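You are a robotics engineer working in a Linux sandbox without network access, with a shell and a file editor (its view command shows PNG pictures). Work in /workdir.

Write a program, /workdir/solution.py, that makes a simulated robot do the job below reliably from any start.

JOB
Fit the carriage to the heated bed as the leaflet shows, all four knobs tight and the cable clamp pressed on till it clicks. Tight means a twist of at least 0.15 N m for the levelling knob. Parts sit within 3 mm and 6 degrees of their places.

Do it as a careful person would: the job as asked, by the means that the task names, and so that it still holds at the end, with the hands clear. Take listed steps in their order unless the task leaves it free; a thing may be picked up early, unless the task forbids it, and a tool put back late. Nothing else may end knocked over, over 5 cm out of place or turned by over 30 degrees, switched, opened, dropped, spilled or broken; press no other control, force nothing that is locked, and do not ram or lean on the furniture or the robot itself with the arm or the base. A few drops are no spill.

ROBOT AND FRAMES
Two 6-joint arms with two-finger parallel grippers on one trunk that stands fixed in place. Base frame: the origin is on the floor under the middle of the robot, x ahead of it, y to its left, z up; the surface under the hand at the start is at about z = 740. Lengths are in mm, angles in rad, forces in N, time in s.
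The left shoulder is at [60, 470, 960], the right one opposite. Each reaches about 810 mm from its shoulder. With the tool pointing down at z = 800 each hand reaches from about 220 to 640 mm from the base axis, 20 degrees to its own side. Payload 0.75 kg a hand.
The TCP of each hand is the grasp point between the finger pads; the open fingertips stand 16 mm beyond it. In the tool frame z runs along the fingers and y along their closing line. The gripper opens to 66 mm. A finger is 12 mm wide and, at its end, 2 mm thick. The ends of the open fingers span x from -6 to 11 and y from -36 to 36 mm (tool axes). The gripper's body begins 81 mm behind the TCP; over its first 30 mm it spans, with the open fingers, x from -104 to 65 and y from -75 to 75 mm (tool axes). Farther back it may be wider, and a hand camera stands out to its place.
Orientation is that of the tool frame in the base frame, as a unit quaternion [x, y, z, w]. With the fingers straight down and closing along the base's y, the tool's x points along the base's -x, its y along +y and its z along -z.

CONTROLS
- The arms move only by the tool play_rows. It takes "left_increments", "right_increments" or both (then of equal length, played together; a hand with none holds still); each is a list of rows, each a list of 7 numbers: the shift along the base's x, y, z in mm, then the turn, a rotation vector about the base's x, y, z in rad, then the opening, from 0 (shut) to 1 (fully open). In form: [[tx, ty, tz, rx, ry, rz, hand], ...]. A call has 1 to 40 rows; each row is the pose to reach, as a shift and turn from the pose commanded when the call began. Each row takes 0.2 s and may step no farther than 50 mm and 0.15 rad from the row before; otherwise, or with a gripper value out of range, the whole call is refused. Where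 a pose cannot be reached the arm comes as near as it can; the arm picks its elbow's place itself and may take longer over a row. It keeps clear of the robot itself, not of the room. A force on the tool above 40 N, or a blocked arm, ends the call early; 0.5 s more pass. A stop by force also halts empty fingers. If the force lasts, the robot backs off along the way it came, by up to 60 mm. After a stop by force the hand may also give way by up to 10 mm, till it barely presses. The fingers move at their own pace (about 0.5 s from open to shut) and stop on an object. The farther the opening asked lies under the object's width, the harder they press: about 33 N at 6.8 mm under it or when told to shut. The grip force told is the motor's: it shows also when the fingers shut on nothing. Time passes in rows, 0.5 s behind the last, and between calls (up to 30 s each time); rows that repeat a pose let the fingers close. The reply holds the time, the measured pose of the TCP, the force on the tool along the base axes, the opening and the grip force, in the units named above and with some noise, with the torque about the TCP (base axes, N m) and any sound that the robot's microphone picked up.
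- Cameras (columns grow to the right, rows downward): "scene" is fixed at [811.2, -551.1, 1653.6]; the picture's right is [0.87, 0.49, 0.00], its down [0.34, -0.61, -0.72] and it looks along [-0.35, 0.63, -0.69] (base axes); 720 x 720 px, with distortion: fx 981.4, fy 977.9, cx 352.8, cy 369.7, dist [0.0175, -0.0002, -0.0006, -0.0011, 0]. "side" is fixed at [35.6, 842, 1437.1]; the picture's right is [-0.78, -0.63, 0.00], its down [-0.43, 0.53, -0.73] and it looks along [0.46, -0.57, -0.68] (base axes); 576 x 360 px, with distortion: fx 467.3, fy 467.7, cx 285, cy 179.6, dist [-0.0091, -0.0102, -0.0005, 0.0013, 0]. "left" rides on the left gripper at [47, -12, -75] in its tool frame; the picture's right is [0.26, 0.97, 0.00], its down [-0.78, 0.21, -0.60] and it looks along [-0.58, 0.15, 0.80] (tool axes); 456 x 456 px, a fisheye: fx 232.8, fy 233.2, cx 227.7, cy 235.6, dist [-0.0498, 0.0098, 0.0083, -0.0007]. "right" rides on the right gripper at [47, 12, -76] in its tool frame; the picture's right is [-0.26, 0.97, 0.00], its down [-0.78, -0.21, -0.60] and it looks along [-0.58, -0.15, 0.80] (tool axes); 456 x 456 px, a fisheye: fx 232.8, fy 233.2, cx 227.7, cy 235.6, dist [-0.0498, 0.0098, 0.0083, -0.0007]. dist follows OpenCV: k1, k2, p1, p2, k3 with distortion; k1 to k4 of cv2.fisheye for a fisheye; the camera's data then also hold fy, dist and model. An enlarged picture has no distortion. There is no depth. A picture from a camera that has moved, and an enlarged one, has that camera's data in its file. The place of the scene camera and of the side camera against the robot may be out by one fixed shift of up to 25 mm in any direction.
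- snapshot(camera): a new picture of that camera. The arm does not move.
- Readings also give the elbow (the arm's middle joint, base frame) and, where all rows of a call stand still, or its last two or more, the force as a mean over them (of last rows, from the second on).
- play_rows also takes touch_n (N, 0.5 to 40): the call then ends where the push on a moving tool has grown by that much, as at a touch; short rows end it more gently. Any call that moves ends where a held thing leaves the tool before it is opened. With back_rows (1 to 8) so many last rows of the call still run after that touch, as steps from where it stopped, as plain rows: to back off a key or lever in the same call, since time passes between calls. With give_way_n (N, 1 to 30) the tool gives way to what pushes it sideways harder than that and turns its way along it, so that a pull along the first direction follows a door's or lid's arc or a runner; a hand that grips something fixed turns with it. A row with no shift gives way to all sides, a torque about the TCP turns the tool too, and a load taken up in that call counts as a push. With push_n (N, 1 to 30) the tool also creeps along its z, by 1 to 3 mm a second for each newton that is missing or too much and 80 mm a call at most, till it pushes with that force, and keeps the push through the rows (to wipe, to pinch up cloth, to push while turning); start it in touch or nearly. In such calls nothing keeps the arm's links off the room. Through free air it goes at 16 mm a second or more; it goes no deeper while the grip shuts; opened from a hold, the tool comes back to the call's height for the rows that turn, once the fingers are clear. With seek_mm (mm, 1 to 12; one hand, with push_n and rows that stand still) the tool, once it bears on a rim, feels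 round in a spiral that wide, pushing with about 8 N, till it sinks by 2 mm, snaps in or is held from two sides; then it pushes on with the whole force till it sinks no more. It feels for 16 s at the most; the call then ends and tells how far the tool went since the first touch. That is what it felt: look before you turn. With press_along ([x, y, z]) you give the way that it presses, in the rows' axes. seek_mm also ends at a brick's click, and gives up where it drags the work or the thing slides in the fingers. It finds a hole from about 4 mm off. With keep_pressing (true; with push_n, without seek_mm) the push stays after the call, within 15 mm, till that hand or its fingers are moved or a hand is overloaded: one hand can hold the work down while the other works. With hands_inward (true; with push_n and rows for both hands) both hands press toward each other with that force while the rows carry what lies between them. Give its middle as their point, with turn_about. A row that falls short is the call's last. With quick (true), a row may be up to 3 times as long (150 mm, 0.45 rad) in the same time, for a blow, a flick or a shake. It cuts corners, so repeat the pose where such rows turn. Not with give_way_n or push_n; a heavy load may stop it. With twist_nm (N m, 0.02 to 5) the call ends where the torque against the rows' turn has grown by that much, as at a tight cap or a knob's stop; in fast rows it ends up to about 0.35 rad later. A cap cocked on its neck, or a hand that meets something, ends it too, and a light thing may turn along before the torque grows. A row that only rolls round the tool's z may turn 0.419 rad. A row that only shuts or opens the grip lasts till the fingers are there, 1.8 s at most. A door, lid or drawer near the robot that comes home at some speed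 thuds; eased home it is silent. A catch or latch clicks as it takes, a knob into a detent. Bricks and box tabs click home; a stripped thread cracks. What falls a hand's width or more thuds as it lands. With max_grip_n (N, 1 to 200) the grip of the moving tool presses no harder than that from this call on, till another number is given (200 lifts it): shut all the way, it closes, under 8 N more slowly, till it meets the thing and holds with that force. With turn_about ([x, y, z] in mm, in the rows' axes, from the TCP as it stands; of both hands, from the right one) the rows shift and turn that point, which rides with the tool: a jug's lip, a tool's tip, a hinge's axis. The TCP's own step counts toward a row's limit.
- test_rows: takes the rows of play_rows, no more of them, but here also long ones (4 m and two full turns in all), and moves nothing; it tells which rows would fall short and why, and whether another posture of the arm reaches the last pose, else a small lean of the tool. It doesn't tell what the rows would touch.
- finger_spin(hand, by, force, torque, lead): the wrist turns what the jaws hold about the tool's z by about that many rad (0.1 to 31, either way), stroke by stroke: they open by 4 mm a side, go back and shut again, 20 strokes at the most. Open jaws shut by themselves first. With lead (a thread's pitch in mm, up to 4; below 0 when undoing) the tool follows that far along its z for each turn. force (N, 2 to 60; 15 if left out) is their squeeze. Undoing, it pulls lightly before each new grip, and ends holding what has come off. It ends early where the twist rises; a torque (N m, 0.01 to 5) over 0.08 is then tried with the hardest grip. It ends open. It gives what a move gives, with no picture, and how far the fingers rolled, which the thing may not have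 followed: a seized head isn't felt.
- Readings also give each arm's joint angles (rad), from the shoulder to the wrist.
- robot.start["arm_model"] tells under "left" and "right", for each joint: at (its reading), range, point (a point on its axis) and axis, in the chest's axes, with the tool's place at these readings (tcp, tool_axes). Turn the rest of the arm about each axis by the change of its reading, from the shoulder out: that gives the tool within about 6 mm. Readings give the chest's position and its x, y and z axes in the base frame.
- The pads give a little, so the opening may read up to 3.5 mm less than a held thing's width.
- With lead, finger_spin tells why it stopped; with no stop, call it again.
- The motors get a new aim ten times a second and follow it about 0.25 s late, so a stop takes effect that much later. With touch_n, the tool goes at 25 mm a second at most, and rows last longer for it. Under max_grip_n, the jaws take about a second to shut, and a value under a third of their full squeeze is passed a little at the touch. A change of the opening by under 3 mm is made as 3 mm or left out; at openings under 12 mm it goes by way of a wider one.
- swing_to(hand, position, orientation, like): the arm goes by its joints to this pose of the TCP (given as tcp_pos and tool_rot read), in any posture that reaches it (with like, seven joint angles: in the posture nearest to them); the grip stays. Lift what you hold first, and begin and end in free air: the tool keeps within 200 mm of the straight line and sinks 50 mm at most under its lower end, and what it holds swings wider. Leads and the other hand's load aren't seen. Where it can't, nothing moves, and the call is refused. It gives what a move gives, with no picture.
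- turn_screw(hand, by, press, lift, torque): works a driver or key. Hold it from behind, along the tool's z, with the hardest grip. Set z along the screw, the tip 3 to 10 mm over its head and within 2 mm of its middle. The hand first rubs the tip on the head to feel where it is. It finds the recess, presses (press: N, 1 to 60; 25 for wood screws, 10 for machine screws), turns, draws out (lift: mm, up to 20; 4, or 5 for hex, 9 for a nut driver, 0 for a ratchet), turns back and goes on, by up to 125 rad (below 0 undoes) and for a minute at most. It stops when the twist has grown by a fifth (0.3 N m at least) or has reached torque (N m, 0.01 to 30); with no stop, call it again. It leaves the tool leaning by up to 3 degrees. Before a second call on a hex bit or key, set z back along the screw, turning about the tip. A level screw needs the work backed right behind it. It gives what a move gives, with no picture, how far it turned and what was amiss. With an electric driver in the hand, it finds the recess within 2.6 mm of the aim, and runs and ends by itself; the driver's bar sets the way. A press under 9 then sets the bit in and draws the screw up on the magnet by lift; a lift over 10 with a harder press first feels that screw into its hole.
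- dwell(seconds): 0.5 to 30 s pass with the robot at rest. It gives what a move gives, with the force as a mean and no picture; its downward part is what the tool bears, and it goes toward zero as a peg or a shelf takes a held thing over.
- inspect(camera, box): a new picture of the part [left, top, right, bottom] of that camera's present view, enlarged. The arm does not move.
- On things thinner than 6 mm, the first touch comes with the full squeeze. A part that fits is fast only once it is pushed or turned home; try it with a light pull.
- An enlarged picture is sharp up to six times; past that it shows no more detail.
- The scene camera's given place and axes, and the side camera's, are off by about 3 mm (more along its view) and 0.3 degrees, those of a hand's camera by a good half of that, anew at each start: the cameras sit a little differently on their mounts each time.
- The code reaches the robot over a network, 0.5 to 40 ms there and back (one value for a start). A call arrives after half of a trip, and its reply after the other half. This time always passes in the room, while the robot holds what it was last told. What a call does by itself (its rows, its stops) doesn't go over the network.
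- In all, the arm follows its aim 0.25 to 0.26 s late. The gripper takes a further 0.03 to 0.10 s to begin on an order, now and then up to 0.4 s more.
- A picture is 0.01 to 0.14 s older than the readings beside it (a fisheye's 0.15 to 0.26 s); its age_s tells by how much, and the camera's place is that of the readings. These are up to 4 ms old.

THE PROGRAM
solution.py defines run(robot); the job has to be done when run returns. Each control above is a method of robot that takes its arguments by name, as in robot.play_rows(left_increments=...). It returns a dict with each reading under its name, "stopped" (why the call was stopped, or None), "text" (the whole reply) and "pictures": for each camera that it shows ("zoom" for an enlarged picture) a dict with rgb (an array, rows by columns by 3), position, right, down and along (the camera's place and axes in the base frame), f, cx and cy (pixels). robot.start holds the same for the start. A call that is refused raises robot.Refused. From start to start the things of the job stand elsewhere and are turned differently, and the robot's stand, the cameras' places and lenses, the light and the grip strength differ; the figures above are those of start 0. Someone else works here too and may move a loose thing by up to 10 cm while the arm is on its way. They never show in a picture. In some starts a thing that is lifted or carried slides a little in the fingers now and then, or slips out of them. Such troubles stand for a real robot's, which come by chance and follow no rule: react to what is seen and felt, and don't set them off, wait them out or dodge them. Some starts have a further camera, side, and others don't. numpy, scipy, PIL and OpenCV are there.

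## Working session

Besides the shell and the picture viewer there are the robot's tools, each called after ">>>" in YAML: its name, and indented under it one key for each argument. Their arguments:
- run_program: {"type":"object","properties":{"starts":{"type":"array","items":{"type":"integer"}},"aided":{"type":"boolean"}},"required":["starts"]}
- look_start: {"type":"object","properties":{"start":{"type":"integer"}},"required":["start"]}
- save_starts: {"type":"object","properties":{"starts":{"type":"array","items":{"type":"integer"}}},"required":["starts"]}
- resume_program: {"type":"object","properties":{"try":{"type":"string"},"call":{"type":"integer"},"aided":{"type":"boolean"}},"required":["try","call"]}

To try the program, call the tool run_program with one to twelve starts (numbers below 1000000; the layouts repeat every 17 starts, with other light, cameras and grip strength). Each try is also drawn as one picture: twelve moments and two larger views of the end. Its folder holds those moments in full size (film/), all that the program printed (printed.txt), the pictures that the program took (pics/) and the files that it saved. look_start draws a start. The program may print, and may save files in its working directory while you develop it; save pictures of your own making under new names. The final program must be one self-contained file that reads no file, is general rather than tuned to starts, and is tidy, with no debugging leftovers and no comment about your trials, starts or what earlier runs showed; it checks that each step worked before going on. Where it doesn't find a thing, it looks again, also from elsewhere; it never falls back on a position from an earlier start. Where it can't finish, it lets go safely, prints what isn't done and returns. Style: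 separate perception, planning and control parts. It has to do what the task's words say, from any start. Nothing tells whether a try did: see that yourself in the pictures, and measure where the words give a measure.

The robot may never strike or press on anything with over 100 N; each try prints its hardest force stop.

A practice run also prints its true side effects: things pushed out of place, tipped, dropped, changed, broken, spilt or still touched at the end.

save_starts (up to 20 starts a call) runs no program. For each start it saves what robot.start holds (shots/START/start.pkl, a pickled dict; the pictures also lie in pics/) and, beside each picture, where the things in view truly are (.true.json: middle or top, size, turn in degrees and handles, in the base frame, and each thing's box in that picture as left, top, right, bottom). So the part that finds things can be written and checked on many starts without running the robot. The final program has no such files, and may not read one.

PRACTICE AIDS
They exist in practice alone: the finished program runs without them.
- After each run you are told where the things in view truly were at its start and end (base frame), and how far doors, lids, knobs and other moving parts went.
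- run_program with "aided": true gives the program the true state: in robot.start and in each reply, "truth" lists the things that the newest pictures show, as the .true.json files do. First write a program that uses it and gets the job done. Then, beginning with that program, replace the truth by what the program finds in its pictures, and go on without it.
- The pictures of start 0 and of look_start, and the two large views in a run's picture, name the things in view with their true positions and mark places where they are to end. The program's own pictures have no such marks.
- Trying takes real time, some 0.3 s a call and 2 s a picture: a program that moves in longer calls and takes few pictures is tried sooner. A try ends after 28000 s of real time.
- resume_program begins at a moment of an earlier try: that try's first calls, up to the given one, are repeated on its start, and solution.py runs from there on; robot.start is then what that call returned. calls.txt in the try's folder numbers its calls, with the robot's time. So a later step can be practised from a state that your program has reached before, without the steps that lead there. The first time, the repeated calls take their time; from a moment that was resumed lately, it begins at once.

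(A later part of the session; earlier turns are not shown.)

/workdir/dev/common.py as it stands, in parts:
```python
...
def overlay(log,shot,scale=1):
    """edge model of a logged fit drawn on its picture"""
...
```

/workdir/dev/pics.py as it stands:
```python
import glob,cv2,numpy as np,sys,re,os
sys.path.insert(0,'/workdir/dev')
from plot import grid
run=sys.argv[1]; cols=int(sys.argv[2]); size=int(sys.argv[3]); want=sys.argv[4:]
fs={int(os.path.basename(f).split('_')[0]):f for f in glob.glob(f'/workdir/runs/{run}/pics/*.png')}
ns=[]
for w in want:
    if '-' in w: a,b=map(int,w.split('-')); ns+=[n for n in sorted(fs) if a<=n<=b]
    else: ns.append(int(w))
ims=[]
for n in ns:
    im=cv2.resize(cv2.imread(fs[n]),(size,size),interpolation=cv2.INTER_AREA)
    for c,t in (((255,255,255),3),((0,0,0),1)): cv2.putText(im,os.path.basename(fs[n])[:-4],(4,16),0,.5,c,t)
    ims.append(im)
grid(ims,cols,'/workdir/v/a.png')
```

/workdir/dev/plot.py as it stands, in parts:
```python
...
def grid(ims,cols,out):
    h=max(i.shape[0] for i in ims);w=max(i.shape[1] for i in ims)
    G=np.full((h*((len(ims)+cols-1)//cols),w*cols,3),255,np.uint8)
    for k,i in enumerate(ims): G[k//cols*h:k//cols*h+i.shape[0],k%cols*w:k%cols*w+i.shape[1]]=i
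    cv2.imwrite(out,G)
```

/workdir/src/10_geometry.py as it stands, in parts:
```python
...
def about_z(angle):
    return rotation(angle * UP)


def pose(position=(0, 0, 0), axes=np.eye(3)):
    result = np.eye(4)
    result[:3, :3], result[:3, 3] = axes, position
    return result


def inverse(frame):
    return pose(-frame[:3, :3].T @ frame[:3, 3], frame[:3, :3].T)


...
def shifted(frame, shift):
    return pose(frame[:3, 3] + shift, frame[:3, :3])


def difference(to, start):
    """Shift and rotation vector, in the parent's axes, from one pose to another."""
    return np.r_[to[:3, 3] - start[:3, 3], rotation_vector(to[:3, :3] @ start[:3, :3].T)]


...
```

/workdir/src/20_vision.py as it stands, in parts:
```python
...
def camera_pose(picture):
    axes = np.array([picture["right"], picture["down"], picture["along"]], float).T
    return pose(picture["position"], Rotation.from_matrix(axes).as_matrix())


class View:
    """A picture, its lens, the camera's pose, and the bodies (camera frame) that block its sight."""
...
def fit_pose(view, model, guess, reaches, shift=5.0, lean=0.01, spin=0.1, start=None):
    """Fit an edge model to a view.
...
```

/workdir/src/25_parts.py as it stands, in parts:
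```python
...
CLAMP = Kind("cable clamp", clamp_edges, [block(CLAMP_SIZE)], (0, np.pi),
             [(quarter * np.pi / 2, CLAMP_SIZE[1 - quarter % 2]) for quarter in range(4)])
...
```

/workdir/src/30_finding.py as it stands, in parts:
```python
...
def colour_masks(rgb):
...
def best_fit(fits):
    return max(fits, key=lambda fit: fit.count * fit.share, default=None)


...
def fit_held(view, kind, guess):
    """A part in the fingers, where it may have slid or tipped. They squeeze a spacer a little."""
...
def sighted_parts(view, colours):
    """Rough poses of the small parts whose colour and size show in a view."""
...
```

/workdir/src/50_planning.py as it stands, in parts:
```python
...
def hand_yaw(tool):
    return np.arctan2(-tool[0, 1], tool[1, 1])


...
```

```bash
cd /workdir && cat src/20_vision.py; sed -n 1,200p src/10_geometry.py
```

```text
# =============================================================================
# Perception: pictures
# =============================================================================

def camera_pose(picture):
    axes = np.array([picture["right"], picture["down"], picture["along"]], float).T
    return pose(picture["position"], Rotation.from_matrix(axes).as_matrix())


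class View:
    """A picture, its lens, the camera's pose, and the bodies (camera frame) that block its sight."""

    def __init__(self, picture, where, blockers=()):
        self.pose = where
        self.rgb = cv2.GaussianBlur(np.asarray(picture["rgb"], np.float32), (0, 0), 0.6)
        self.size = np.array(self.rgb.shape[1::-1])
        self.focal = np.array([picture["f"], picture.get("fy", picture["f"])], float)
        self.centre = np.array([picture["cx"], picture["cy"]], float) - 0.5
        self.fisheye = picture.get("model") == "fisheye"
        self.dist = np.array(picture.get("dist", np.zeros(5)), float)
        self.blockers = list(blockers)

    def past(self, bodies):
        """The same view, knowing that these bodies block it too."""
        view = copy.copy(self)
        view.blockers = self.blockers + carried(inverse(self.pose), bodies)
        return view

    def _fisheye_gain(self, angle):
        return np.polyval(np.r_[self.dist[3::-1], 1.0], angle ** 2)

    def pixels(self, points):
        """Pixels of points given in the camera frame."""
        across, depth = points[..., :2], points[..., 2:]
        if self.fisheye:
            radius = length(across)[..., None] + 1e-9
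            angle = np.arctan2(radius, depth)
            flat = across / radius * angle * self._fisheye_gain(angle)
        else:
            flat = across / np.maximum(depth, 1e-3)
            square = (flat ** 2).sum(-1, keepdims=True)
            skew = self.dist[3:1:-1]
            flat = flat * (1 + square * (self.dist[0] + square * self.dist[1])
                           + 2 * (flat @ skew)[..., None]) + square * skew
        return flat * self.focal + self.centre

    def project(self, points):
        return self.pixels(apply(inverse(self.pose), points))

    def rays(self, pixels):
        """Unit directions of pixels, in the camera frame."""
        flat = (np.asarray(pixels, float) - self.centre) / self.focal
        if self.fisheye:
            angle = radius = length(flat)[..., None] + 1e-9
            for _ in range(6):
                angle = radius / self._fisheye_gain(angle)
            return np.concatenate([flat / radius * np.sin(angle), np.cos(angle)], -1)
        rays = np.concatenate([flat, np.ones_like(flat[..., :1])], -1)
        for _ in range(3):
            rays[..., :2] -= (self.pixels(rays) - pixels) / self.focal
        return rays / length(rays)[..., None]

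    def on_level(self, pixels, z):
        rays = self.rays(pixels) @ self.pose[:3, :3].T
        return self.pose[:3, 3] + rays * (z - self.pose[2, 3]) / np.minimum(rays[..., 2:], -1e-3)

    def shows(self, points):
        """Which points of the camera frame lie in the picture and are not blocked."""
        pixels = self.pixels(points)
        inside = (points[:, 2] > 5) & (pixels > 3).all(1) & (pixels < self.size - 4).all(1)
        inside &= points[:, 2] > 0.5 * length(points)
        return inside & unhidden(points, np.zeros(3), self.blockers)

    def sees(self, points):
        return self.shows(apply(inverse(self.pose), np.atleast_2d(points)))

    def colours(self, pixels):
        pixels = np.asarray(pixels, np.float32)
        return cv2.remap(self.rgb, pixels[..., 0], pixels[..., 1], cv2.INTER_LINEAR, borderMode=cv2.BORDER_REPLICATE)

    def from_above(self, middle, half, cell):
        """The level through `middle` as a map (columns along x, rows along y), and what of it is in sight."""
        axis = np.arange(-half, half + cell / 2, cell)
        x, y = np.meshgrid(axis, axis)
        points = np.dstack([x, y, np.zeros_like(x)]) + middle
        return self.colours(self.project(points)), self.sees(points.reshape(-1, 3)).reshape(x.shape)


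# =============================================================================
# Perception: the parts' edges, and poses fitted to them
# =============================================================================

# An edge's look: the mix of red, green and blue that rises across it, by how
# much at least, how sharply it is placed (mm), how far (mm) it can be sought
# before the next one like it would be met, and how far (pixels) glare spills over it.
Look = namedtuple("Look", "red green blue contrast blur reach spill", defaults=(99.0, 0.0))
BED_RIM = Look(-0.7, 0, 1, 10, 0.12)
LABEL = Look(0.5, 0.5, 0, 25, 0.08)
TRACE = Look(0.33, 0.33, 0.33, 2.5, 0.1, 2.0)
WARM = Look(0.7, 0, -0.7, 14, 0.08)
LIT_TOP = Look(0.5, 0.5, 0, 6, 0.1)
BORE = Look(0.5, 0.5, 0, 10, 0.1, 2.5)
BLUE = Look(-0.5, -0.5, 1, 7, 0.15)
BLUE_TOP = Look(0, 0.5, 0.5, 6, 0.3)
METAL = Look(1, 0, -0.2, 12, 0.1, spill=0.26)

POINT, TANGENT, SIDE, MIX = slice(0, 3), slice(3, 6), slice(6, 9), slice(9, 12)
CONTRAST, BLUR, REACH, SPILL = 12, 13, 14, 15


def line(start, end, side, look, step=2.0):
    """Samples of a straight edge; the look's mix is higher towards `side`."""
    start, end = np.array(start, float), np.array(end, float)
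    span = length(end - start)
    count = max(1, int(span / step))
    points = start + (end - start) * (np.arange(count)[:, None] + 0.5) / count
    return np.hstack([points, np.tile(np.r_[(end - start) / span, side, look], (count, 1))])


def arc(middle, radius, outward, look, count, towards=0.0, half=np.pi):
    """Samples of a level arc, `count` to the full circle; `radius` may be a function of the angle."""
    def at(angles):
        size = radius(angles) if callable(radius) else np.full(len(angles), radius)
        return np.c_[size * np.cos(angles), size * np.sin(angles), 0 * angles] + middle

    count = max(1, round(count * half / np.pi))
    angles = towards + half * ((np.arange(count) + 0.5) * 2 / count - 1)
    tangents = at(angles + 1e-3) - at(angles - 1e-3)
    tangents /= length(tangents)[:, None]
    return np.hstack([at(angles), tangents, outward * np.cross(tangents, UP), np.tile(look, (count, 1))])


def drum_edges(eye, radius, low, high, count):
    """A warm-coloured upright drum, as seen from `eye`."""
    bearing = np.arctan2(eye[1], eye[0])
    size = radius(np.linspace(0, 1, 30)).max() if callable(radius) else radius
    front = np.arccos(min(1.0, size / max(length(eye[:2]), 1e-6)))
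    edges = [arc(high * UP, radius, -1, WARM, count, bearing + np.pi, np.pi - front)]
    if front > 0.3:
        edges.append(arc(high * UP, radius, -1, LIT_TOP, count, bearing, front))
        edges.append(arc(low * UP, radius, -1, WARM, count, bearing, front))
        for angle in () if callable(radius) else (bearing - front, bearing + front):
            out = about_z(angle)[:, 0]
            edges.append(line(size * out + low * UP, size * out + high * UP, -out, WARM, 1.5))
    return edges


def spacer_edges(eye):
    bore = arc(SPACER_HEIGHT * UP, 2.8, 1, BORE, 16)
    return np.vstack(drum_edges(eye, SPACER_RADIUS, 0, SPACER_HEIGHT, 48) + [bore])


def squeezed(model, ratio):
    """The same model, narrowed along its y."""
    scale = np.array([1, ratio, 1])
    return lambda eye: model(eye / scale) * np.r_[np.tile(scale, 3), np.ones(len(Look._fields))]


def knob_rim(angles):
    return KNOB_RADIUS + 0.6 * np.cos(12 * angles)


def knob_edges(eye):
    bore = arc(KNOB_HEIGHT * UP, 2.8, 1, BORE, 20)
    return np.vstack(drum_edges(eye, knob_rim, KNOB_HUB, KNOB_HEIGHT, 144) + [bore])


def block_edges(eye, size, low, outline, top_look, inset):
    """An upright block whose upper edges are rounded so that they seem `inset` further in."""
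    edges = []
    for axis in (0, 1):
        for sign in (1, -1):
            out, along = sign * np.eye(3)[axis], np.eye(3)[1 - axis]
            face, half = out * size[axis] / 2, along * (size[1 - axis] / 2 - 1.5)
            shown = eye @ out > size[axis] / 2
            top = face + size[2] * UP - inset * (out + UP)
            edges.append(line(top - half, top + half, -out, top_look if shown else outline, 1.2))
            if not shown:
                continue
            if low is not None:
                edges.append(line(face - half + low * UP, face + half + low * UP, UP, outline, 1.2))
            for end in (along, -along):
                if eye @ end < size[1 - axis] / 2:
                    corner = face + end * size[1 - axis] / 2
                    edges.append(line(corner + (size[2] - 13) * UP, corner + (size[2] - 2) * UP, -end, outline, 1.2))
    return np.vstack(edges)


def clamp_edges(eye):
    edges = block_edges(eye, CLAMP_SIZE, 0.0, BLUE, BLUE_TOP, 0.18)
    tunnel = (np.abs(edges[:, 0]) < 7) & (edges[:, 2] < 0.5)
    return edges[~tunnel]


CARRIAGE_BLOCKS = [block(HANDLE_SIZE, PLATE)] + [block(BEARING_SIZE, PLATE, xy) for xy in BEARINGS]
CARRIAGE_TOWERS = [hull(points) for points in CARRIAGE_BLOCKS]


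def carriage_edges(eye):
    edges = []
    for quarter in range(4):
        turn = about_z(quarter * np.pi / 2)
        along, across = turn @ [0.7071, 0.7071, 0], turn @ [-0.7071, 0.7071, 0]
        hole = turn @ STUDS[0] + PLATE * UP
        edges.append(line(turn @ [44, -27, PLATE], turn @ [44, 27, PLATE], -turn[:, 0], METAL))
        edges += [line(hole + 11 * side - 48 * along, hole + 11 * side, -side, METAL) for side in (across, -across)]
        edges.append(arc(hole, 11.0, -1, METAL, 32, (quarter + 0.5) * np.pi / 2, np.pi / 2))
        edges.append(arc(hole, 3.0, 1, METAL._replace(reach=3.0), 12))
    edges = np.vstack(edges)
    return edges[unhidden(edges[:, POINT], eye, CARRIAGE_TOWERS)]


def printed_edges():
    """The label and the heater track on the bed."""
    edges = []
    for sign in (1, -1):
        x, y = 36.2 * sign, 9.1 * sign + LABEL_SITE[1]
        edges.append(line([x, -80, BED_TOP], [x, -65.4, BED_TOP], [-sign, 0, 0], LABEL, 1.5))
        edges.append(line([-34, y, BED_TOP], [34, y, BED_TOP], [0, -sign, 0], LABEL))
    for row in range(22):
        bend = (-1) ** row
        y = 57.39 - 5.513 * row - 0.08 * bend
        edges += [line([-72, y + 1.41 * sign, BED_TOP], [72, y + 1.41 * sign, BED_TOP], [0, -sign, 0], TRACE, 9)
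                  for sign in (1, -1)]
        if row < 21:
            edges.append(line([79.1 * bend, y, BED_TOP], [79.1 * bend, y - 5.5, BED_TOP], [-bend, 0, 0], TRACE, 2.5))
            edges.append(line([76.3 * bend, y - 1.5, BED_TOP], [76.3 * bend, y - 4, BED_TOP], [bend, 0, 0], TRACE))
    return np.vstack(edges)


PRINTED_EDGES = printed_edges()


def bed_edges(eye):
    """A side that faces the eye may mirror the table, so its edge shows anywhere between top and foot."""
    edges = [PRINTED_EDGES]
    for quarter in range(4):
        turn = about_z(quarter * np.pi / 2)
        slant = max(0.0, eye @ turn[:, 0] - BED_HALF) / eye[2]
        z = BED_TOP / 2 if slant else BED_TOP
        look = BED_RIM._replace(blur=BED_RIM.blur + 0.8 * slant)
        edges.append(line(turn @ [BED_HALF, -87, z], turn @ [BED_HALF, 87, z], turn[:, 0], look, 2.5))
    return np.vstack(edges)


Match = namedtuple("Match", "view points pixels normals sigmas scales found firm")
Fit = namedtuple("Fit", "pose share count spread")


def match_edges(view, edges, placed, reach):
    """Seek each edge sample across its own direction, up to `reach` mm from where `placed` puts it."""
    edges = edges[view.shows(apply(placed, edges[:, POINT])) & (edges[:, REACH] >= reach)]
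    if not len(edges):
        return None
    points = apply(placed, edges[:, POINT])
    pixels = view.pixels(points)
    tangents = view.pixels(points + 0.1 * edges[:, TANGENT] @ placed[:3, :3].T) - pixels
    tangents /= length(tangents)[:, None] + 1e-12
    normals = tangents[:, ::-1] * [-1, 1]
    scales = 10 * ((view.pixels(points + 0.1 * edges[:, SIDE] @ placed[:3, :3].T) - pixels) * normals).sum(1)
    normals, scales = normals * np.sign(scales)[:, None], np.abs(scales)

    limits = np.clip(reach * scales, 1.5, 60)[:, None]
    steps = int(np.ceil(2 * limits.max())) + 4
    offsets = 0.5 * np.arange(-steps, steps + 1)
    scan = pixels[:, None] + offsets[:, None] * normals[:, None]
    colours = sum(view.colours(scan + aside * tangents[:, None]) for aside in (-1.2, 0, 1.2)) / 3
    profile = (colours * edges[:, None, MIX]).sum(-1)
    rise = profile[:, 4:] - profile[:, :-4]
    before, here, after, offsets = rise[:, :-2], rise[:, 1:-1], rise[:, 2:], offsets[3:-3]
    peaks = (here > before) & (here >= after) & (np.abs(offsets) <= limits) & (here > edges[:, CONTRAST, None])
    best = np.where(peaks, here * (1 - 0.5 * np.abs(offsets) / limits), 0).argmax(1)
    pick = np.arange(len(best)), best
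    fine = 0.25 * (before[pick] - after[pick]) / np.minimum(before[pick] - 2 * here[pick] + after[pick], -1e-6)
    pixels = pixels + (offsets[best] + np.clip(fine, -0.5, 0.5) + edges[:, SPILL])[:, None] * normals
    keep = scales * np.minimum(edges[:, REACH], 10) > 1.8
    sigmas = np.hypot(0.15, edges[:, BLUR] * scales)
    return Match(view, edges[keep, POINT], pixels[keep], normals[keep], sigmas[keep], scales[keep],
                 peaks[pick][keep], edges[keep, REACH] > TRACE.reach)


def edge_errors(match, placed):
    """Errors of matched edges, and their slopes by shift and turn of the part, in units of their sigma."""
    arms = match.points @ placed[:3, :3].T
    points = arms + placed[:3, 3]
    pixels = match.view.pixels(points)
    slopes = np.stack([((match.view.pixels(points + 0.01 * axis) - pixels) * match.normals).sum(1) * 100
                       for axis in np.eye(3)], 1)
    errors = ((match.pixels - pixels) * match.normals).sum(1)
    return errors / match.sigmas, np.c_[slopes, np.cross(arms, slopes)] / match.sigmas[:, None]


def fit_pose(view, model, guess, reaches, shift=5.0, lean=0.01, spin=0.1, start=None):
    """Fit an edge model to a view.

    `shift`, `lean` and `spin` say how far the part may be from `guess`. The fit
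    tells the share of the unmistakable edges that agree, the number of all that
    agree, and the covariance of the pose (camera axes).
    """
    expected = inverse(view.pose) @ guess
    placed = expected if start is None else inverse(view.pose) @ start
    prior = np.zeros((6, 6))
    prior[:3, :3] = np.eye(3) / shift ** 2
    prior[3:, 3:] = expected[:3, :3] @ np.diag(np.array([lean, lean, spin]) ** -2.0) @ expected[:3, :3].T
    for reach in reaches:
        match = match_edges(view, model(inverse(placed)[:3, 3]), placed, reach)
        if match is None or match.found.sum() < 8:
            return Fit(guess, 0.0, 0.0, np.linalg.inv(prior))
        widths = reach * match.scales / match.sigmas
        for step in range(1, 6):
            errors, slopes = edge_errors(match, placed)
            weights = match.found / (1 + (errors / np.maximum(2.5, widths * 0.6 ** step)) ** 2) ** 2
            # Neighbouring samples err alike, so each counts for a quarter.
            information = slopes.T @ (slopes * weights[:, None]) / 4 + prior
            pull = slopes.T @ (weights * errors) / 4 + prior @ difference(expected, placed)
            placed = moved(placed, np.linalg.solve(information, pull))
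    agree = match.found & (np.abs(errors) < 3.5)
    share = (agree & match.firm).sum() / max(match.firm.sum(), 12)
    return Fit(view.pose @ placed, share, agree.sum(), np.linalg.inv(information))


"""Fit the carriage to the heated bed, in the leaflet's order.

The left hand builds: cable clamp, four spacers, carriage, four knobs. What it
cannot take from straight above is first brought nearer, by either hand. Every
part is set down by sight: the hand's camera measures the bed and the held part
in the same picture. Lengths are in mm, angles in rad, poses are 4 x 4 matrices.
"""
import copy
from collections import namedtuple

import cv2
import numpy as np
from scipy.optimize import least_squares
from scipy.spatial import ConvexHull
from scipy.spatial.transform import Rotation

# =============================================================================
# Geometry
# =============================================================================

TABLE = 740.0
UP = np.array([0.0, 0.0, 1.0])
TOOL_DOWN = np.diag([-1.0, 1.0, -1.0])
FINGERTIP = 16.0
FULL_OPENING = 66.0
LEANING = 0.035

# The parts' own frames have their origin in the middle of the underside. On the
# bed, y points at the cable; the carriage goes on with its axes along the bed's.
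BED_HALF, BED_TOP = 90.0, 3.0
STUD_TIP = 36.0
STUDS = [np.array([72.0 * x, 72.0 * y, 0.0]) for x, y in ((1, 1), (-1, -1), (-1, 1), (1, -1))]
PIN_TIP = 11.0
LABEL_SITE = np.array([0.0, -72.7, BED_TOP])
CLAMP_SITE = np.array([0.0, 78.0, BED_TOP])
CLAMP_SIZE = np.array([36.0, 16.0, 14.0])
SPACER_RADIUS, SPACER_HEIGHT = 8.0, 18.0
KNOB_RADIUS, KNOB_HUB, KNOB_HEIGHT = 18.5, 5.0, 14.0
PLATE = 4.0
HANDLE_SIZE = np.array([10.0, 26.0, 24.0])
BEARINGS = [(-31.0, 22.0), (-31.0, -22.0), (31.0, 0.0)]
BEARING_SIZE = np.array([20.0, 32.0, 25.0])
CARRIAGE_SEAT = BED_TOP + SPACER_HEIGHT
KNOB_SEAT = CARRIAGE_SEAT + PLATE


def rotation(vector):
    return cv2.Rodrigues(np.asarray(vector, float))[0]


def rotation_vector(matrix):
    return Rotation.from_matrix(matrix).as_rotvec()


def about_z(angle):
    return rotation(angle * UP)


def pose(position=(0, 0, 0), axes=np.eye(3)):
    result = np.eye(4)
    result[:3, :3], result[:3, 3] = axes, position
    return result


def inverse(frame):
    return pose(-frame[:3, :3].T @ frame[:3, 3], frame[:3, :3].T)


def apply(frame, points):
    return np.asarray(points, float) @ frame[:3, :3].T + frame[:3, 3]


def shifted(frame, shift):
    return pose(frame[:3, 3] + shift, frame[:3, :3])


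def difference(to, start):
    """Shift and rotation vector, in the parent's axes, from one pose to another."""
    return np.r_[to[:3, 3] - start[:3, 3], rotation_vector(to[:3, :3] @ start[:3, :3].T)]


def moved(frame, step):
    return pose(frame[:3, 3] + step[:3], rotation(step[3:]) @ frame[:3, :3])


def yaw_of(frame):
    return np.arctan2(frame[1, 0], frame[0, 0])


def lean_of(frame):
    return np.arccos(np.clip(frame[2, 2], -1, 1))


def standing(xy, yaw=0.0):
    return pose([xy[0], xy[1], TABLE], about_z(yaw))


def levelled(frame):
    return standing(frame[:2, 3], yaw_of(frame))


def hand(position, yaw=0.0, tilt=0.0):
    """A tool pose. At yaw 0 the camera is on the robot's side, and tilt swings the fingers away from it."""
    return pose(position, about_z(yaw) @ rotation([0, -tilt, 0]) @ TOOL_DOWN)


def wrapped(angle, period=2 * np.pi):
    return (angle + period / 2) % period - period / 2


def length(vector):
    return np.linalg.norm(vector, axis=-1)


def box(low, high):
    return np.array([[x, y, z] for x in (low[0], high[0]) for y in (low[1], high[1]) for z in (low[2], high[2])], float)


def block(size, low=0.0, xy=(0, 0)):
    return box([*(xy - size[:2] / 2), low], [*(xy + size[:2] / 2), size[2]])


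def drum(radius, low, high):
    angles = np.arange(12) * np.pi / 6
    return np.array([[radius * np.cos(angle), radius * np.sin(angle), z] for angle in angles for z in (low, high)])


def hull(points):
    """A convex body, as the planes (unit normal, offset) that bound it."""
    return np.unique(ConvexHull(points).equations.round(5), axis=0)


def carried(frame, bodies):
    back = inverse(frame)
    return [body @ back for body in bodies]


def gap(points, bodies):
    """How far, at least, all points stay from all bodies."""
    return min(((points @ body[:, :3].T + body[:, 3]).max(1).min() for body in bodies), default=np.inf)


def unhidden(points, eye, bodies, margin=1.0):
    """Which points are seen from `eye` past the bodies, grown by `margin`."""
    free = np.ones(len(points), bool)
    for body in bodies:
        here = body[:, :3] @ eye + body[:, 3] - margin
        rise = (points - eye) @ body[:, :3].T + 1e-9
        crossing = -here / rise
        free &= np.where(rise < 0, crossing, 0).max(1) >= np.where(rise > 0, np.minimum(crossing, 1), 1).min(1)
    return free


def finger_outlines(opening, levels):
    """Each finger's cross-sections at these levels of the tool frame, with a small margin."""
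    def size(tip, middle, root):
        return np.interp(levels, [-70, -30, FINGERTIP], [root, middle, tip])

    fronts, backs, insides, outsides = size(-7, -8, -10), size(12, 25, 26), size(0, 0, 0), size(4, 29, 36)
    return [np.vstack([np.c_[x, side * (opening / 2 + y), levels]
                       for x in (fronts, (fronts + backs) / 2, backs) for y in (insides, outsides)])
            for side in (1, -1)]


def finger_bodies(opening):
    return [hull(outline) for outline in finger_outlines(opening, np.array([FINGERTIP, -30, -70]))]


# The underside of the gripper's body and the corners of its camera, in the tool frame.
PALM = np.array([[x, y, -81] for x in np.linspace(-104, 65, 12) for y in np.linspace(-75, 75, 11)]
                + [[x, y, z] for x, z in ((66, -60), (78, -80)) for y in np.linspace(-40, 40, 9)], float)


def hand_points(opening):
    return np.vstack(finger_outlines(opening, np.arange(FINGERTIP, -70, -3.0)) + [PALM])
```

```bash
cd /workdir && cat dev/base.py dev/load.py dev/plot.py; cat runs/042_start118/pics/131_zoom.json; cat dev/t66.py
```

```text
import numpy as np, time, pickle, cv2
from scipy.spatial.transform import Rotation as Rot
np.set_printoptions(precision=2,suppress=True,linewidth=200)
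DOWN=np.diag([-1.,1,-1])
def rv2m(v): return cv2.Rodrigues(np.asarray(v,float))[0]
def m2rv(R): return Rot.from_matrix(R).as_rotvec()
def rz(a): return rv2m([0,0,a])
J=[0,1,3,4,5,6]
class Kin:
    def __init__(s,m,chest=(0,0,960.)):
        s.q0=np.array(m['at'])[J]; s.pt=np.array(m['point'])[J]+chest; s.ax=np.array(m['axis'])[J]; s.ax/=np.linalg.norm(s.ax,axis=1)[:,None]
        s.p0=np.array(m['tcp'])+chest; s.R0=Rot.from_matrix(np.array(m['tool_axes']).T).as_matrix(); s.lim=np.array(m['range'])[J]
    def fk(s,q,jac=False):
        R=np.eye(3); t=np.zeros(3); A=[];P=[]
        for i in range(6):
            A.append(R@s.ax[i]); P.append(R@s.pt[i]+t)
            Ri=rv2m(s.ax[i]*(q[i]-s.q0[i])); t=t+R@(s.pt[i]-Ri@s.pt[i]); R=R@Ri
        p=R@s.p0+t; R=R@s.R0
        if jac:
            A=np.array(A);P=np.array(P); return p,R,np.vstack([np.cross(A,p-P).T,A.T]),A,P
        return p,R
    def ik(s,p,R,q):
        q=np.array(q,float)
        for i in range(40):
            p1,R1,Jm,_,_=s.fk(q,True); e=np.r_[p-p1,m2rv(R@R1.T)*200]; Jm[3:]*=200
            d=np.linalg.solve(Jm.T@Jm+1e-1*np.eye(6),Jm.T@e); q+=d*min(1,0.3/(np.abs(d).max()+1e-12))
            if np.abs(e).max()<1e-3: break
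        return q
class Rec:
    def __init__(s,robot):
        s.robot=robot; s.start=robot.start; s.Refused=robot.Refused; s.log=[('start',{},robot.start)]
    def __getattr__(s,n):
        def f(**k):
            r=getattr(s.robot,n)(**k); s.log.append((n,k,r)); return r
        return f
    def save(s): pickle.dump(s.log,open('log.pkl','wb'))
class A:
    def __init__(s,robot,h):
        s.robot=robot;s.h=h;s.r=robot.start;s.k=Kin(robot.start['arm_model'][h]);s.cp,s.cR=s.pose();s.op=1.
    def pose(s): return np.array(s.r[s.h+'_tcp_pos']),Rot.from_quat(s.r[s.h+'_tool_rot']).as_matrix()
    def q(s):
        q=np.array(s.r[s.h+'_joint angles'])[J]
        p,R=s.pose(); p1,R1,Jm,_,_=s.k.fk(q,True)
        M=np.vstack([Jm[:3]/.05,Jm[3:]/6e-4,np.eye(6)/3e-4]); b=np.r_[(p-p1)/.05,m2rv(R@R1.T)/6e-4,np.zeros(6)]
        return q+np.linalg.lstsq(M,b,rcond=None)[0]
    def path(s,poses,op=None,**kw):
        if op is not None: s.op=op
        rows=[list(map(float,np.r_[p-s.cp,m2rv(R@s.cR.T),s.op])) for p,R in poses]
        s.r=s.robot.play_rows(**{s.h+'_increments':rows},**kw); s.cp,s.cR=poses[-1]; return s.r
    def cmd(s,p,R,op=None,step=40,hold=0,**kw):
        d=np.array(p)-s.cp; rv=m2rv(R@s.cR.T)
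        n=int(max(1,np.ceil(np.linalg.norm(d)/step),np.ceil(np.linalg.norm(rv)/0.13)))
        P=[(s.cp+d*k/n,rv2m(rv*k/n)@s.cR) for k in range(1,n+1)]
        return s.path(P+[P[-1]]*hold,op,**kw)
class Cam:
    def __init__(s,p):
        s.rgb=p.get('rgb'); s.pos=np.array(p['position'],float); s.R=Rot.from_matrix(np.array([p['right'],p['down'],p['along']]).T).as_matrix()
        s.f=np.array([p['f'],p.get('fy',p['f'])]); s.c=np.array([p['cx'],p['cy']])-.5; s.model=p.get('model','pin'); s.k=np.array(p.get('dist',[0]*5),float)
    def pix(s,X):
        X=np.asarray(X,float); x=X[...,:2]
        if s.model=='fisheye':
            r=np.linalg.norm(x,axis=-1,keepdims=True)+1e-12; t=np.arctan2(r,X[...,2:]); t2=t*t; k=s.k
            u=x/r*t*(1+t2*(k[0]+t2*(k[1]+t2*(k[2]+t2*k[3]))))
        else:
            u=x/X[...,2:]; r2=(u*u).sum(-1,keepdims=True); k=s.k; a,b=u[...,:1],u[...,1:]
            u=u*(1+r2*(k[0]+r2*k[1]))+np.concatenate([2*k[2]*a*b+k[3]*(r2+2*a*a),k[2]*(r2+2*b*b)+2*k[3]*a*b],-1)
        return u*s.f+s.c
    def proj(s,P): return s.pix((np.asarray(P,float)-s.pos)@s.R)
    def ray(s,uv):
        u=(np.asarray(uv,float)-s.c)/s.f
        if s.model=='fisheye':
            d=np.linalg.norm(u,axis=-1,keepdims=True)+1e-12; t=d.copy(); k=s.k
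            for i in range(8): t2=t*t; t=d/(1+t2*(k[0]+t2*(k[1]+t2*(k[2]+t2*k[3]))))
            v=np.concatenate([u/d*np.sin(t),np.cos(t)],-1)
        else:
            v=np.concatenate([u,np.ones_like(u[...,:1])],-1)
            for i in range(4): v[...,:2]-=(s.pix(v)-uv)/s.f
            v/=np.linalg.norm(v,axis=-1,keepdims=True)
        return v@s.R.T
    def hit(s,uv,z):
        d=s.ray(uv); return s.pos+d*((z-s.pos[2])/d[...,2:])
def _go(s,p,R,op=None,hold=1,step=40):
    q0=s.k.ik(s.cp,s.cR,s.q()); az=np.arctan2(p[1]-s.k.pt[0][1],p[0]-60)*s.k.ax[0][2]
    best=None
    for roll in (-2,0,2):
        q=s.k.ik(np.array(p,float),R,[az,.3,1.5,0,1.2,roll]); q[5]=(q[5]+np.pi)%(2*np.pi)-np.pi
        if np.linalg.norm(s.k.fk(q)[0]-p)<.1 and (q>s.k.lim[:,0]+.1).all() and (q<s.k.lim[:,1]-.1).all() and abs(q[3])<1.5: best=q;break
    if best is None: print('no ik',p); return None
    p0=s.cp; n=int(max(1,np.ceil(np.linalg.norm(p-p0)/step),np.ceil(np.abs(q-q0).sum()/.14)))
    P=[(p0+(p-p0)*k/n,s.k.fk(q0+(q-q0)*k/n)[1]) for k in range(1,n+1)]; P+=[P[-1]]*hold
    for i in range(0,len(P),20): r=s.path(P[i:i+20],op)
    if 'reach' in r['text']: print(r['text'][:300])
    return r
A.go=_go
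import glob,pickle,sys,os
sys.path.insert(0,'/workdir/dev')
for f in sorted(glob.glob('/workdir/src/*.py'))+['/workdir/dev/hooks_vis.py']: exec(compile(open(f).read(),f,'exec'))
from plot import *
np.set_printoptions(precision=2,suppress=True,linewidth=200)
import numpy as np, cv2
COL=[(200,0,0),(0,140,0),(0,0,220),(0,160,200),(160,0,160),(90,90,90),(200,140,0)]
def plot(series,w=500,h=330,title='',lines=True):
    im=np.full((h,w,3),255,np.uint8)
    X=np.concatenate([np.asarray(s[0],float) for s in series]);Y=np.concatenate([np.asarray(s[1],float) for s in series])
    x0,x1,y0,y1=np.nanmin(X),np.nanmax(X)+1e-9,np.nanmin(Y),np.nanmax(Y)+1e-9
    f=lambda x,y:(int(45+(x-x0)/(x1-x0)*(w-55)),int(h-22-(y-y0)/(y1-y0)*(h-45)))
    for t in np.linspace(0,1,5):
        x=x0+t*(x1-x0);y=y0+t*(y1-y0)
        cv2.line(im,f(x,y0),f(x,y1),(225,)*3);cv2.line(im,f(x0,y),f(x1,y),(225,)*3)
        cv2.putText(im,'%.3g'%x,(f(x,y0)[0]-15,h-6),0,.4,(0,0,0));cv2.putText(im,'%.3g'%y,(1,f(x0,y)[1]+4),0,.4,(0,0,0))
    for k,(x,y) in enumerate(series):
        P=[f(a,b) for a,b in zip(x,y) if np.isfinite(b)]
        for i,p in enumerate(P):
            cv2.circle(im,p,2,COL[k%7],-1)
            if i and lines: cv2.line(im,P[i-1],p,COL[k%7])
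    cv2.putText(im,title,(50,14),0,.5,(0,0,0)); return im
def grid(ims,cols,out):
    h=max(i.shape[0] for i in ims);w=max(i.shape[1] for i in ims)
    G=np.full((h*((len(ims)+cols-1)//cols),w*cols,3),255,np.uint8)
    for k,i in enumerate(ims): G[k//cols*h:k//cols*h+i.shape[0],k%cols*w:k%cols*w+i.shape[1]]=i
    cv2.imwrite(out,G)
{"position": [487.4, 283.0, 852.8], "right": [-0.1444, 0.9894, -0.0146], "down": [0.7641, 0.1209, 0.6337], "along": [0.6287, 0.0802, -0.7735], "f": 885.8, "cx": 254.6, "cy": 350.4, "age_s": 0.22}exec(open('/workdir/dev/common.py').read())
import os,re
pat=sys.argv[1]
st=[];he=[]
for d in sorted(glob.glob('/workdir/runs/%s*'%pat)):
    run=os.path.basename(d); t=open(d+'/trace.txt').read()
    mis=re.findall(r'misfit \[([^\]]*)\]',t)
    steps=re.split(r'=====',t)[1:]
    print(run,'sights',[(len(m.split()),max(map(float,m.split()))) for m in mis],'threads',''.join(str(s.count(' thread ')) for s in steps),'strokes',[s.count(' roll ') for s in steps if ' roll ' in s],'wind',re.findall(r'wind \d+ ([\d.]+)',t),'press',re.findall(r'press (\d+)',t)[-1:], 'near',t.count('bring_near'))
    for m in re.finditer(r'\[(\d+) \d+\] +standing (\w+( clamp)?) ([\d.]+)/(\d+)',t): st.append((float(m[4]),int(m[5]),m[2],run[9:],m[1]))
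    for m in re.finditer(r'\[(\d+) \d+\] +held ([\d.]+)/(\d+)',t): he.append((float(m[2]),int(m[3]),run[9:],m[1]))
print('standing',len(st),[s for s in sorted(st) if s[2]!='carriage' or s[0]>.3][:40]); print('held',len(he),sorted(he)[:20])
```

```bash
cd /workdir && cat dev/hooks_vis.py dev/common.py; cat > dev/t70.py <<'E'
exec(open('/workdir/dev/load.py').read())
import json
def load(run,name):
    d=json.load(open(f'/workdir/runs/{run}/pics/{name}.json')); d['rgb']=cv2.imread(f'/workdir/runs/{run}/pics/{name}.png')[...,::-1].copy(); return View(d,camera_pose(d))
run='042_start118'
D6=np.array([1,1,1,57.3,57.3,57.3])
v=load(run,'101_zoom')
c=colour_masks(v.rgb); p=[p for p in sighted_parts(v,c) if p.kind is CLAMP]; print([q.place for q in p])
print(v.pose[:3,3])
E
python3 dev/t70.py; python3 dev/pics.py 042_start118 4 400 101 113 117 131 136 147 187 191 194 207 240 248
```

```text
def overlay(view, model, P, s=1.3, reach=0.8):
    placed=inverse(view.pose)@P
    im=cv2.resize(np.clip(255*(view.rgb[...,::-1]/255)**.8,0,255).astype(np.uint8),None,fx=s,fy=s,interpolation=cv2.INTER_CUBIC)
    m=match_edges(view,model(inverse(placed)[:3,3]),placed,reach)
    if m is not None:
        e,_=edge_errors(m,placed)
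        for u,ok in zip(view.pixels(apply(placed,m.points)),m.found&(abs(e)<3.5)): cv2.circle(im,tuple(map(int,((u+.5)*s-.5)*16)),16,(0,255,0) if ok else (255,0,255),-1,cv2.LINE_AA,4)
    return im

def load_log(d):
    L=pickle.load(open(glob.glob('/workdir/runs/'+d+'*/log.pkl')[0] if not os.path.exists('/workdir/runs/'+d+'/log.pkl') else '/workdir/runs/'+d+'/log.pkl','rb'))
    for n,k,r in L:
        for p in r.get('pictures',{}).values():
            if isinstance(p['rgb'],bytes): p['rgb']=cv2.imdecode(np.frombuffer(p['rgb'],np.uint8),1)
    return L
def truth_pose(t):
    P=pose(t['centre'],about_z(np.radians(t['yaw']))); P[2,3]=t['foot_top_z'][0]
    return P@pose([0,-13,0]) if t['name']=='heated bed' else P
def show(view,s=1.0):
    return cv2.resize(np.clip(255*(view.rgb[...,::-1]/255)**.8,0,255).astype(np.uint8),None,fx=s,fy=s,interpolation=cv2.INTER_CUBIC)
class Replay:
    """feeds logged replies to an Arm"""
    def __init__(s,L): s.start=L[0][2]
def replay_views(L):
    arms={h:Arm(Replay(L),h) for h in('left','right')}
    for n,k,r in L[1:]:
        if n=='note': continue
        if 'left_tcp_pos' in r:
            for a in arms.values(): a._read(r)
        if n in('snapshot','inspect') and k['camera'] in arms:
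            yield arms[k['camera']],list(r['pictures'].values())[0],r
def shots(run):
    L=load_log(run); out=[]; pics=[]
    for n,k,r in L:
        if n in('snapshot','inspect'): pics.append(list(r['pictures'].values())[0])
        if n=='note' and 'views' in r:
            V=[]
            for p,(P,sh) in zip(pics[-len(r['views']):],r['views']):
                v=View(p,P); v.shadows=sh; V.append(v)
            out.append((r.get('tag',k),r.get('P'),V,r))
    return out
import sys,pickle,glob
sys.path.insert(0,'/workdir/dev')
src=''.join(open(f).read() for f in sorted(glob.glob('/workdir/src/*.py')))
exec(compile(src,'sol','exec'),globals())
from plot import plot,grid
np.set_printoptions(precision=2,suppress=True,linewidth=220)
def unpack(r): r=dict(r); r['pictures']={c:dict(p,rgb=cv2.imdecode(np.frombuffer(p['rgb'],np.uint8),1)) for c,p in r.get('pictures',{}).items()}; return r
def loadrun(name):
    log,shots=pickle.load(open(f'/workdir/runs/{name}/log.pkl','rb')); start=pickle.load(open(f'/workdir/runs/{name}/start.pkl','rb'))
    return log,shots,unpack(start)
class Fake:
    def __init__(s,start): s.start=start
def series(name,side='left'):
    """call, name, kwargs, commanded joints, measured joints, reply"""
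    log,shots,start=loadrun(name); arm=Arm(Fake(start),side); out=[]; aim=arm.aim
    for n,f,k,r in log[1:]:
        if f=='swing_to' and k['hand']==side: aim=pose(k['position'],Rotation.from_quat(k['orientation']).as_matrix())
        elif f=='play_rows' and side+'_increments' in k: aim=moved(aim,np.array(k[side+'_increments'][-1][:6]))
        else: continue
        arm._read(r); out.append((n,f,k,arm.chain.solve(aim,arm.joints),arm.joints.copy(),r))
    return arm,out
def pic(log,n):
    for m,f,k,r in log:
        if m==n: return list(unpack(r)['pictures'].values())[0]
def overlay(log,shot,scale=1):
    """edge model of a logged fit drawn on its picture"""
    call,P,B=shot['views'][0]; p=pic(log,call); v=View(p,P,B); im=cv2.resize(p['rgb'][...,::-1].copy(),None,fx=scale,fy=scale,interpolation=cv2.INTER_CUBIC)
    if shot['fit'] is not None:
        F=shot['fit'][0]; model=bed_edges if shot['tag']=='bed' else {k.name:k for k in (CLAMP,SPACER,KNOB,CARRIAGE)}[shot['kind']].edges
        E=model((inverse(F)@P)[:3,3]); X=apply(F,E[:,POINT]); X=X[v.sees(X)]
        for u in v.project(X): cv2.circle(im,tuple(((u+.5)*scale).astype(int).tolist()),1,(0,255,0),-1)
    cv2.putText(im,'%d %s %s'%(call,shot['tag'],'%.2f/%d'%shot['fit'][1:3] if shot['fit'] else ''),(4,16),0,.5,(255,255,255),2); cv2.putText(im,'%d %s %s'%(call,shot['tag'],'%.2f/%d'%shot['fit'][1:3] if shot['fit'] else ''),(4,16),0,.5,(0,0,0),1)
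    return im
def show(run,calls,cols=3,size=456):
    log,shots,_=loadrun(run); ims=[]
    for c in calls:
        s=[s for s in shots if s.get('views') and s['views'][0][0]==c and s['tag']!='notice']
        im=overlay(log,s[-1]) if s else pic(log,c)['rgb'][...,::-1].copy()
        ims.append(cv2.resize(im,(size,size),interpolation=cv2.INTER_AREA))
    grid(ims,cols,'/workdir/v/a.png')
[array([479.4 ,  60.58, 740.  ])]
[430.5  43.3 886.1]
```

View /workdir/v/a.png

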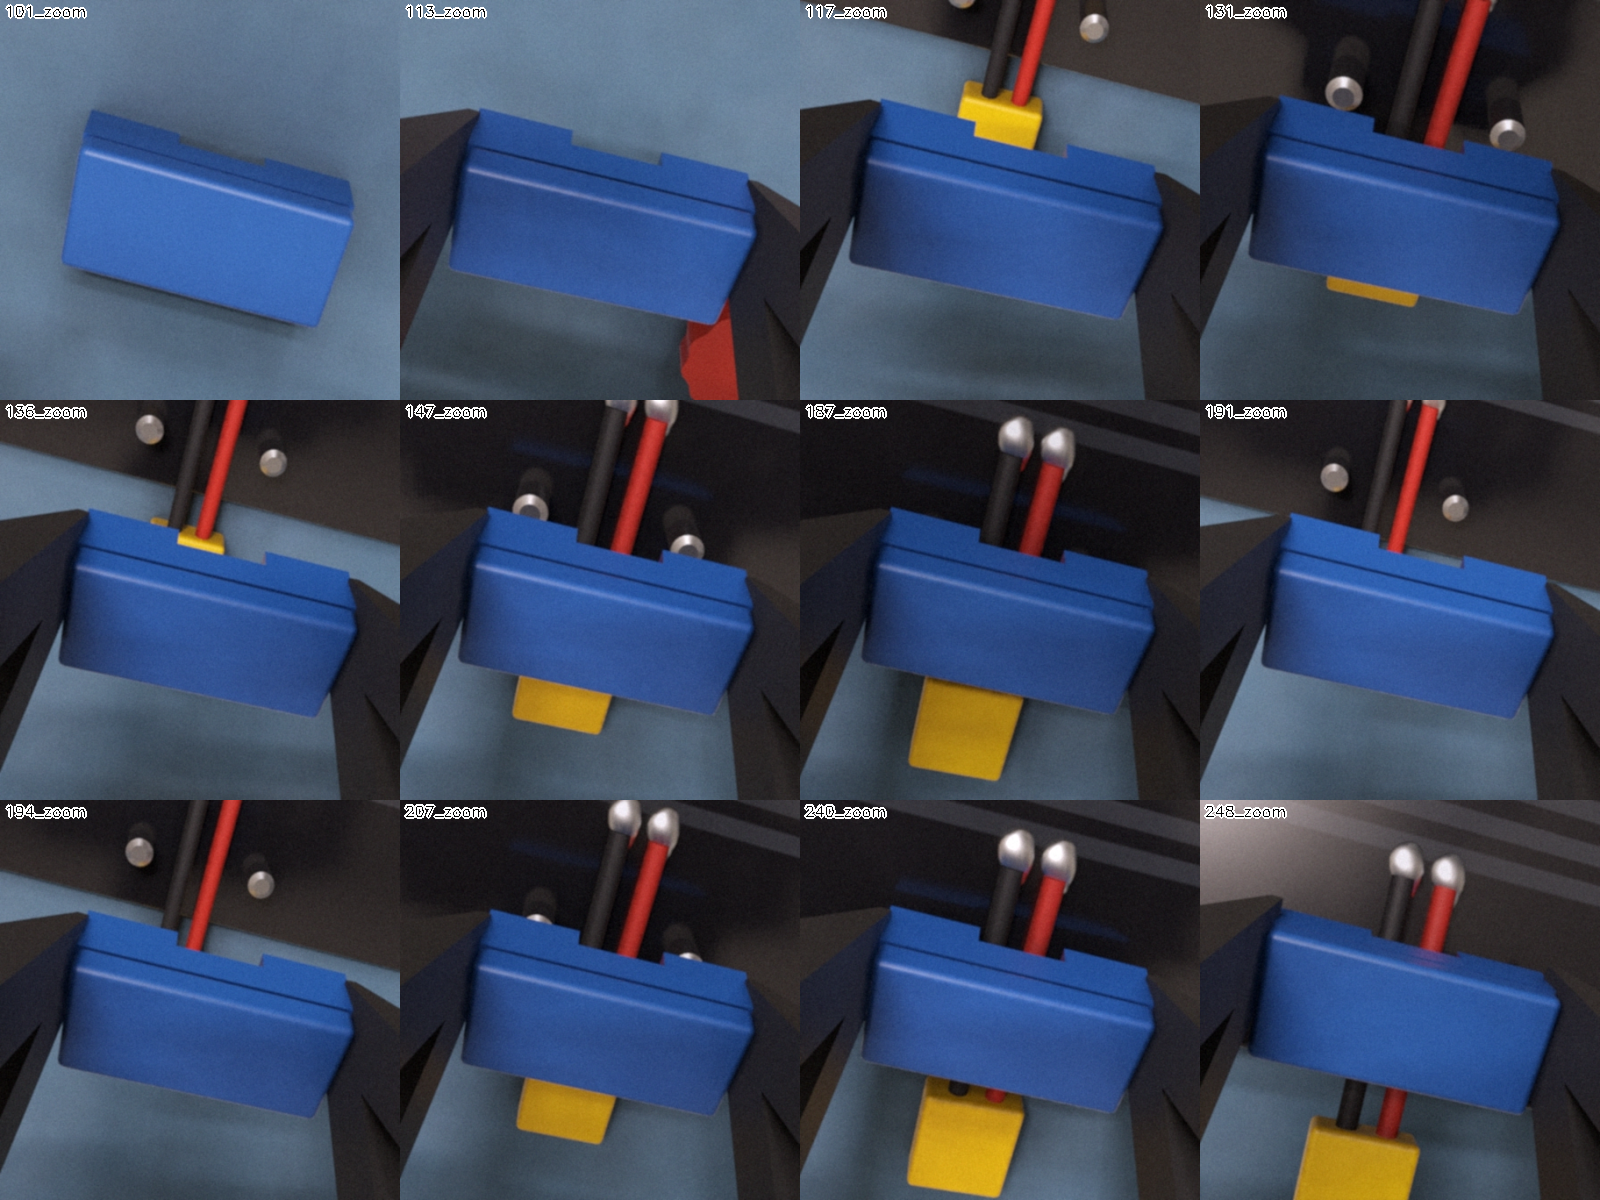

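```bash
cd /workdir && cat > dev/t70.py <<'E'
exec(open('/workdir/dev/load.py').read())
import json
def load(run,name):
    d=json.load(open(f'/workdir/runs/{run}/pics/{name}.json')); d['rgb']=cv2.imread(f'/workdir/runs/{run}/pics/{name}.png')[...,::-1].copy(); return View(d,camera_pose(d))
run='042_start118'
D6=np.array([1,1,1,57.3,57.3,57.3])
T=np.c_[[0.26,0.97,0],[-0.78,0.21,-0.6],[-0.58,0.15,0.8]]
def tool(n):
    d=json.load(open(f'/workdir/runs/{run}/pics/{n}_left.json')); C=camera_pose(d)
    return C@inverse(pose([47,-12,-75],Rotation.from_matrix(T).as_matrix()))
v=load(run,'113_zoom'); t=tool(118); C=camera_pose(json.load(open(f'/workdir/runs/{run}/pics/118_left.json')))
ims=[]
v=load(run,'117_zoom')
best=best_fit([fit_pose(v,clamp_edges,shifted(pose(t[:3,3]-[0,0,20],about_z(hand_yaw(t)+np.pi/2)),d),[5,3,2,1,.6],5,.03,.1) for d in ([0,0,0],[3,0,0],[-3,0,0],[0,0,4],[0,0,-4])])
print(best.share,best.count,best.pose[:3,3])
L0=inverse(C)@best.pose; L=L0
for z,n in ((117,118),(131,132),(136,137),(147,148),(187,188),(194,195),(207,208),(240,241)):
    v=load(run,f'{z}_zoom'); C=camera_pose(json.load(open(f'/workdir/runs/{run}/pics/{n}_left.json')))
    f=fit_held(v,CLAMP,C@L); L=inverse(C)@f.pose
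    g=fit_held(v,CLAMP,C@L0)
    print(z,'%.2f/%d'%(f.share,f.count),difference(f.pose,C@L0)*D6,'| from first %.2f/%d'%(g.share,g.count),difference(g.pose,C@L0)*D6)
    ims.append(overlay(v,clamp_edges,f.pose,1.0))
grid(ims,4,'/workdir/v/a.png')
E
python3 dev/t70.py
```

```text
0.8981481481481481 97 [541.75 288.07 795.89]
117 0.89/96 [ 0.01 -0.05 -0.06 -0.67  0.31 -0.38] | from first 0.89/96 [ 0.01 -0.05 -0.06 -0.67  0.31 -0.38]
131 0.85/92 [-1.08 -1.06  2.82 -1.91 -7.3  -0.45] | from first 0.85/92 [-1.07 -1.03  2.82 -1.6  -7.39 -0.31]
136 0.85/92 [-0.72 -1.11  2.85 -2.12 -8.51 -0.34] | from first 0.91/98 [ 0.03 -0.02 -0.28 -0.61  0.8  -0.27]
147 0.84/91 [-0.76 -1.29  3.28 -2.64 -8.38 -0.45] | from first 0.96/104 [-0.11 -0.16  0.   -1.7   0.75 -0.56]
187 0.82/89 [-0.96 -1.5   3.79 -3.13 -8.29 -0.67] | from first 0.94/101 [-0.35 -0.24  0.51 -1.15  0.75 -0.46]
194 0.85/92 [-0.66 -1.26  3.   -2.84 -8.5  -0.86] | from first 0.92/99 [-0.16 -0.06 -0.05 -0.27  0.98 -0.21]
207 0.84/91 [-0.93 -1.5   3.42 -3.11 -8.37 -0.94] | from first 0.98/106 [-0.33 -0.2   0.17 -1.26  0.86 -0.51]
240 0.83/90 [-0.93 -1.69  3.79 -2.77 -8.43 -0.91] | from first 0.97/105 [-0.33 -0.22  0.43 -1.26  0.99 -0.48]
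```

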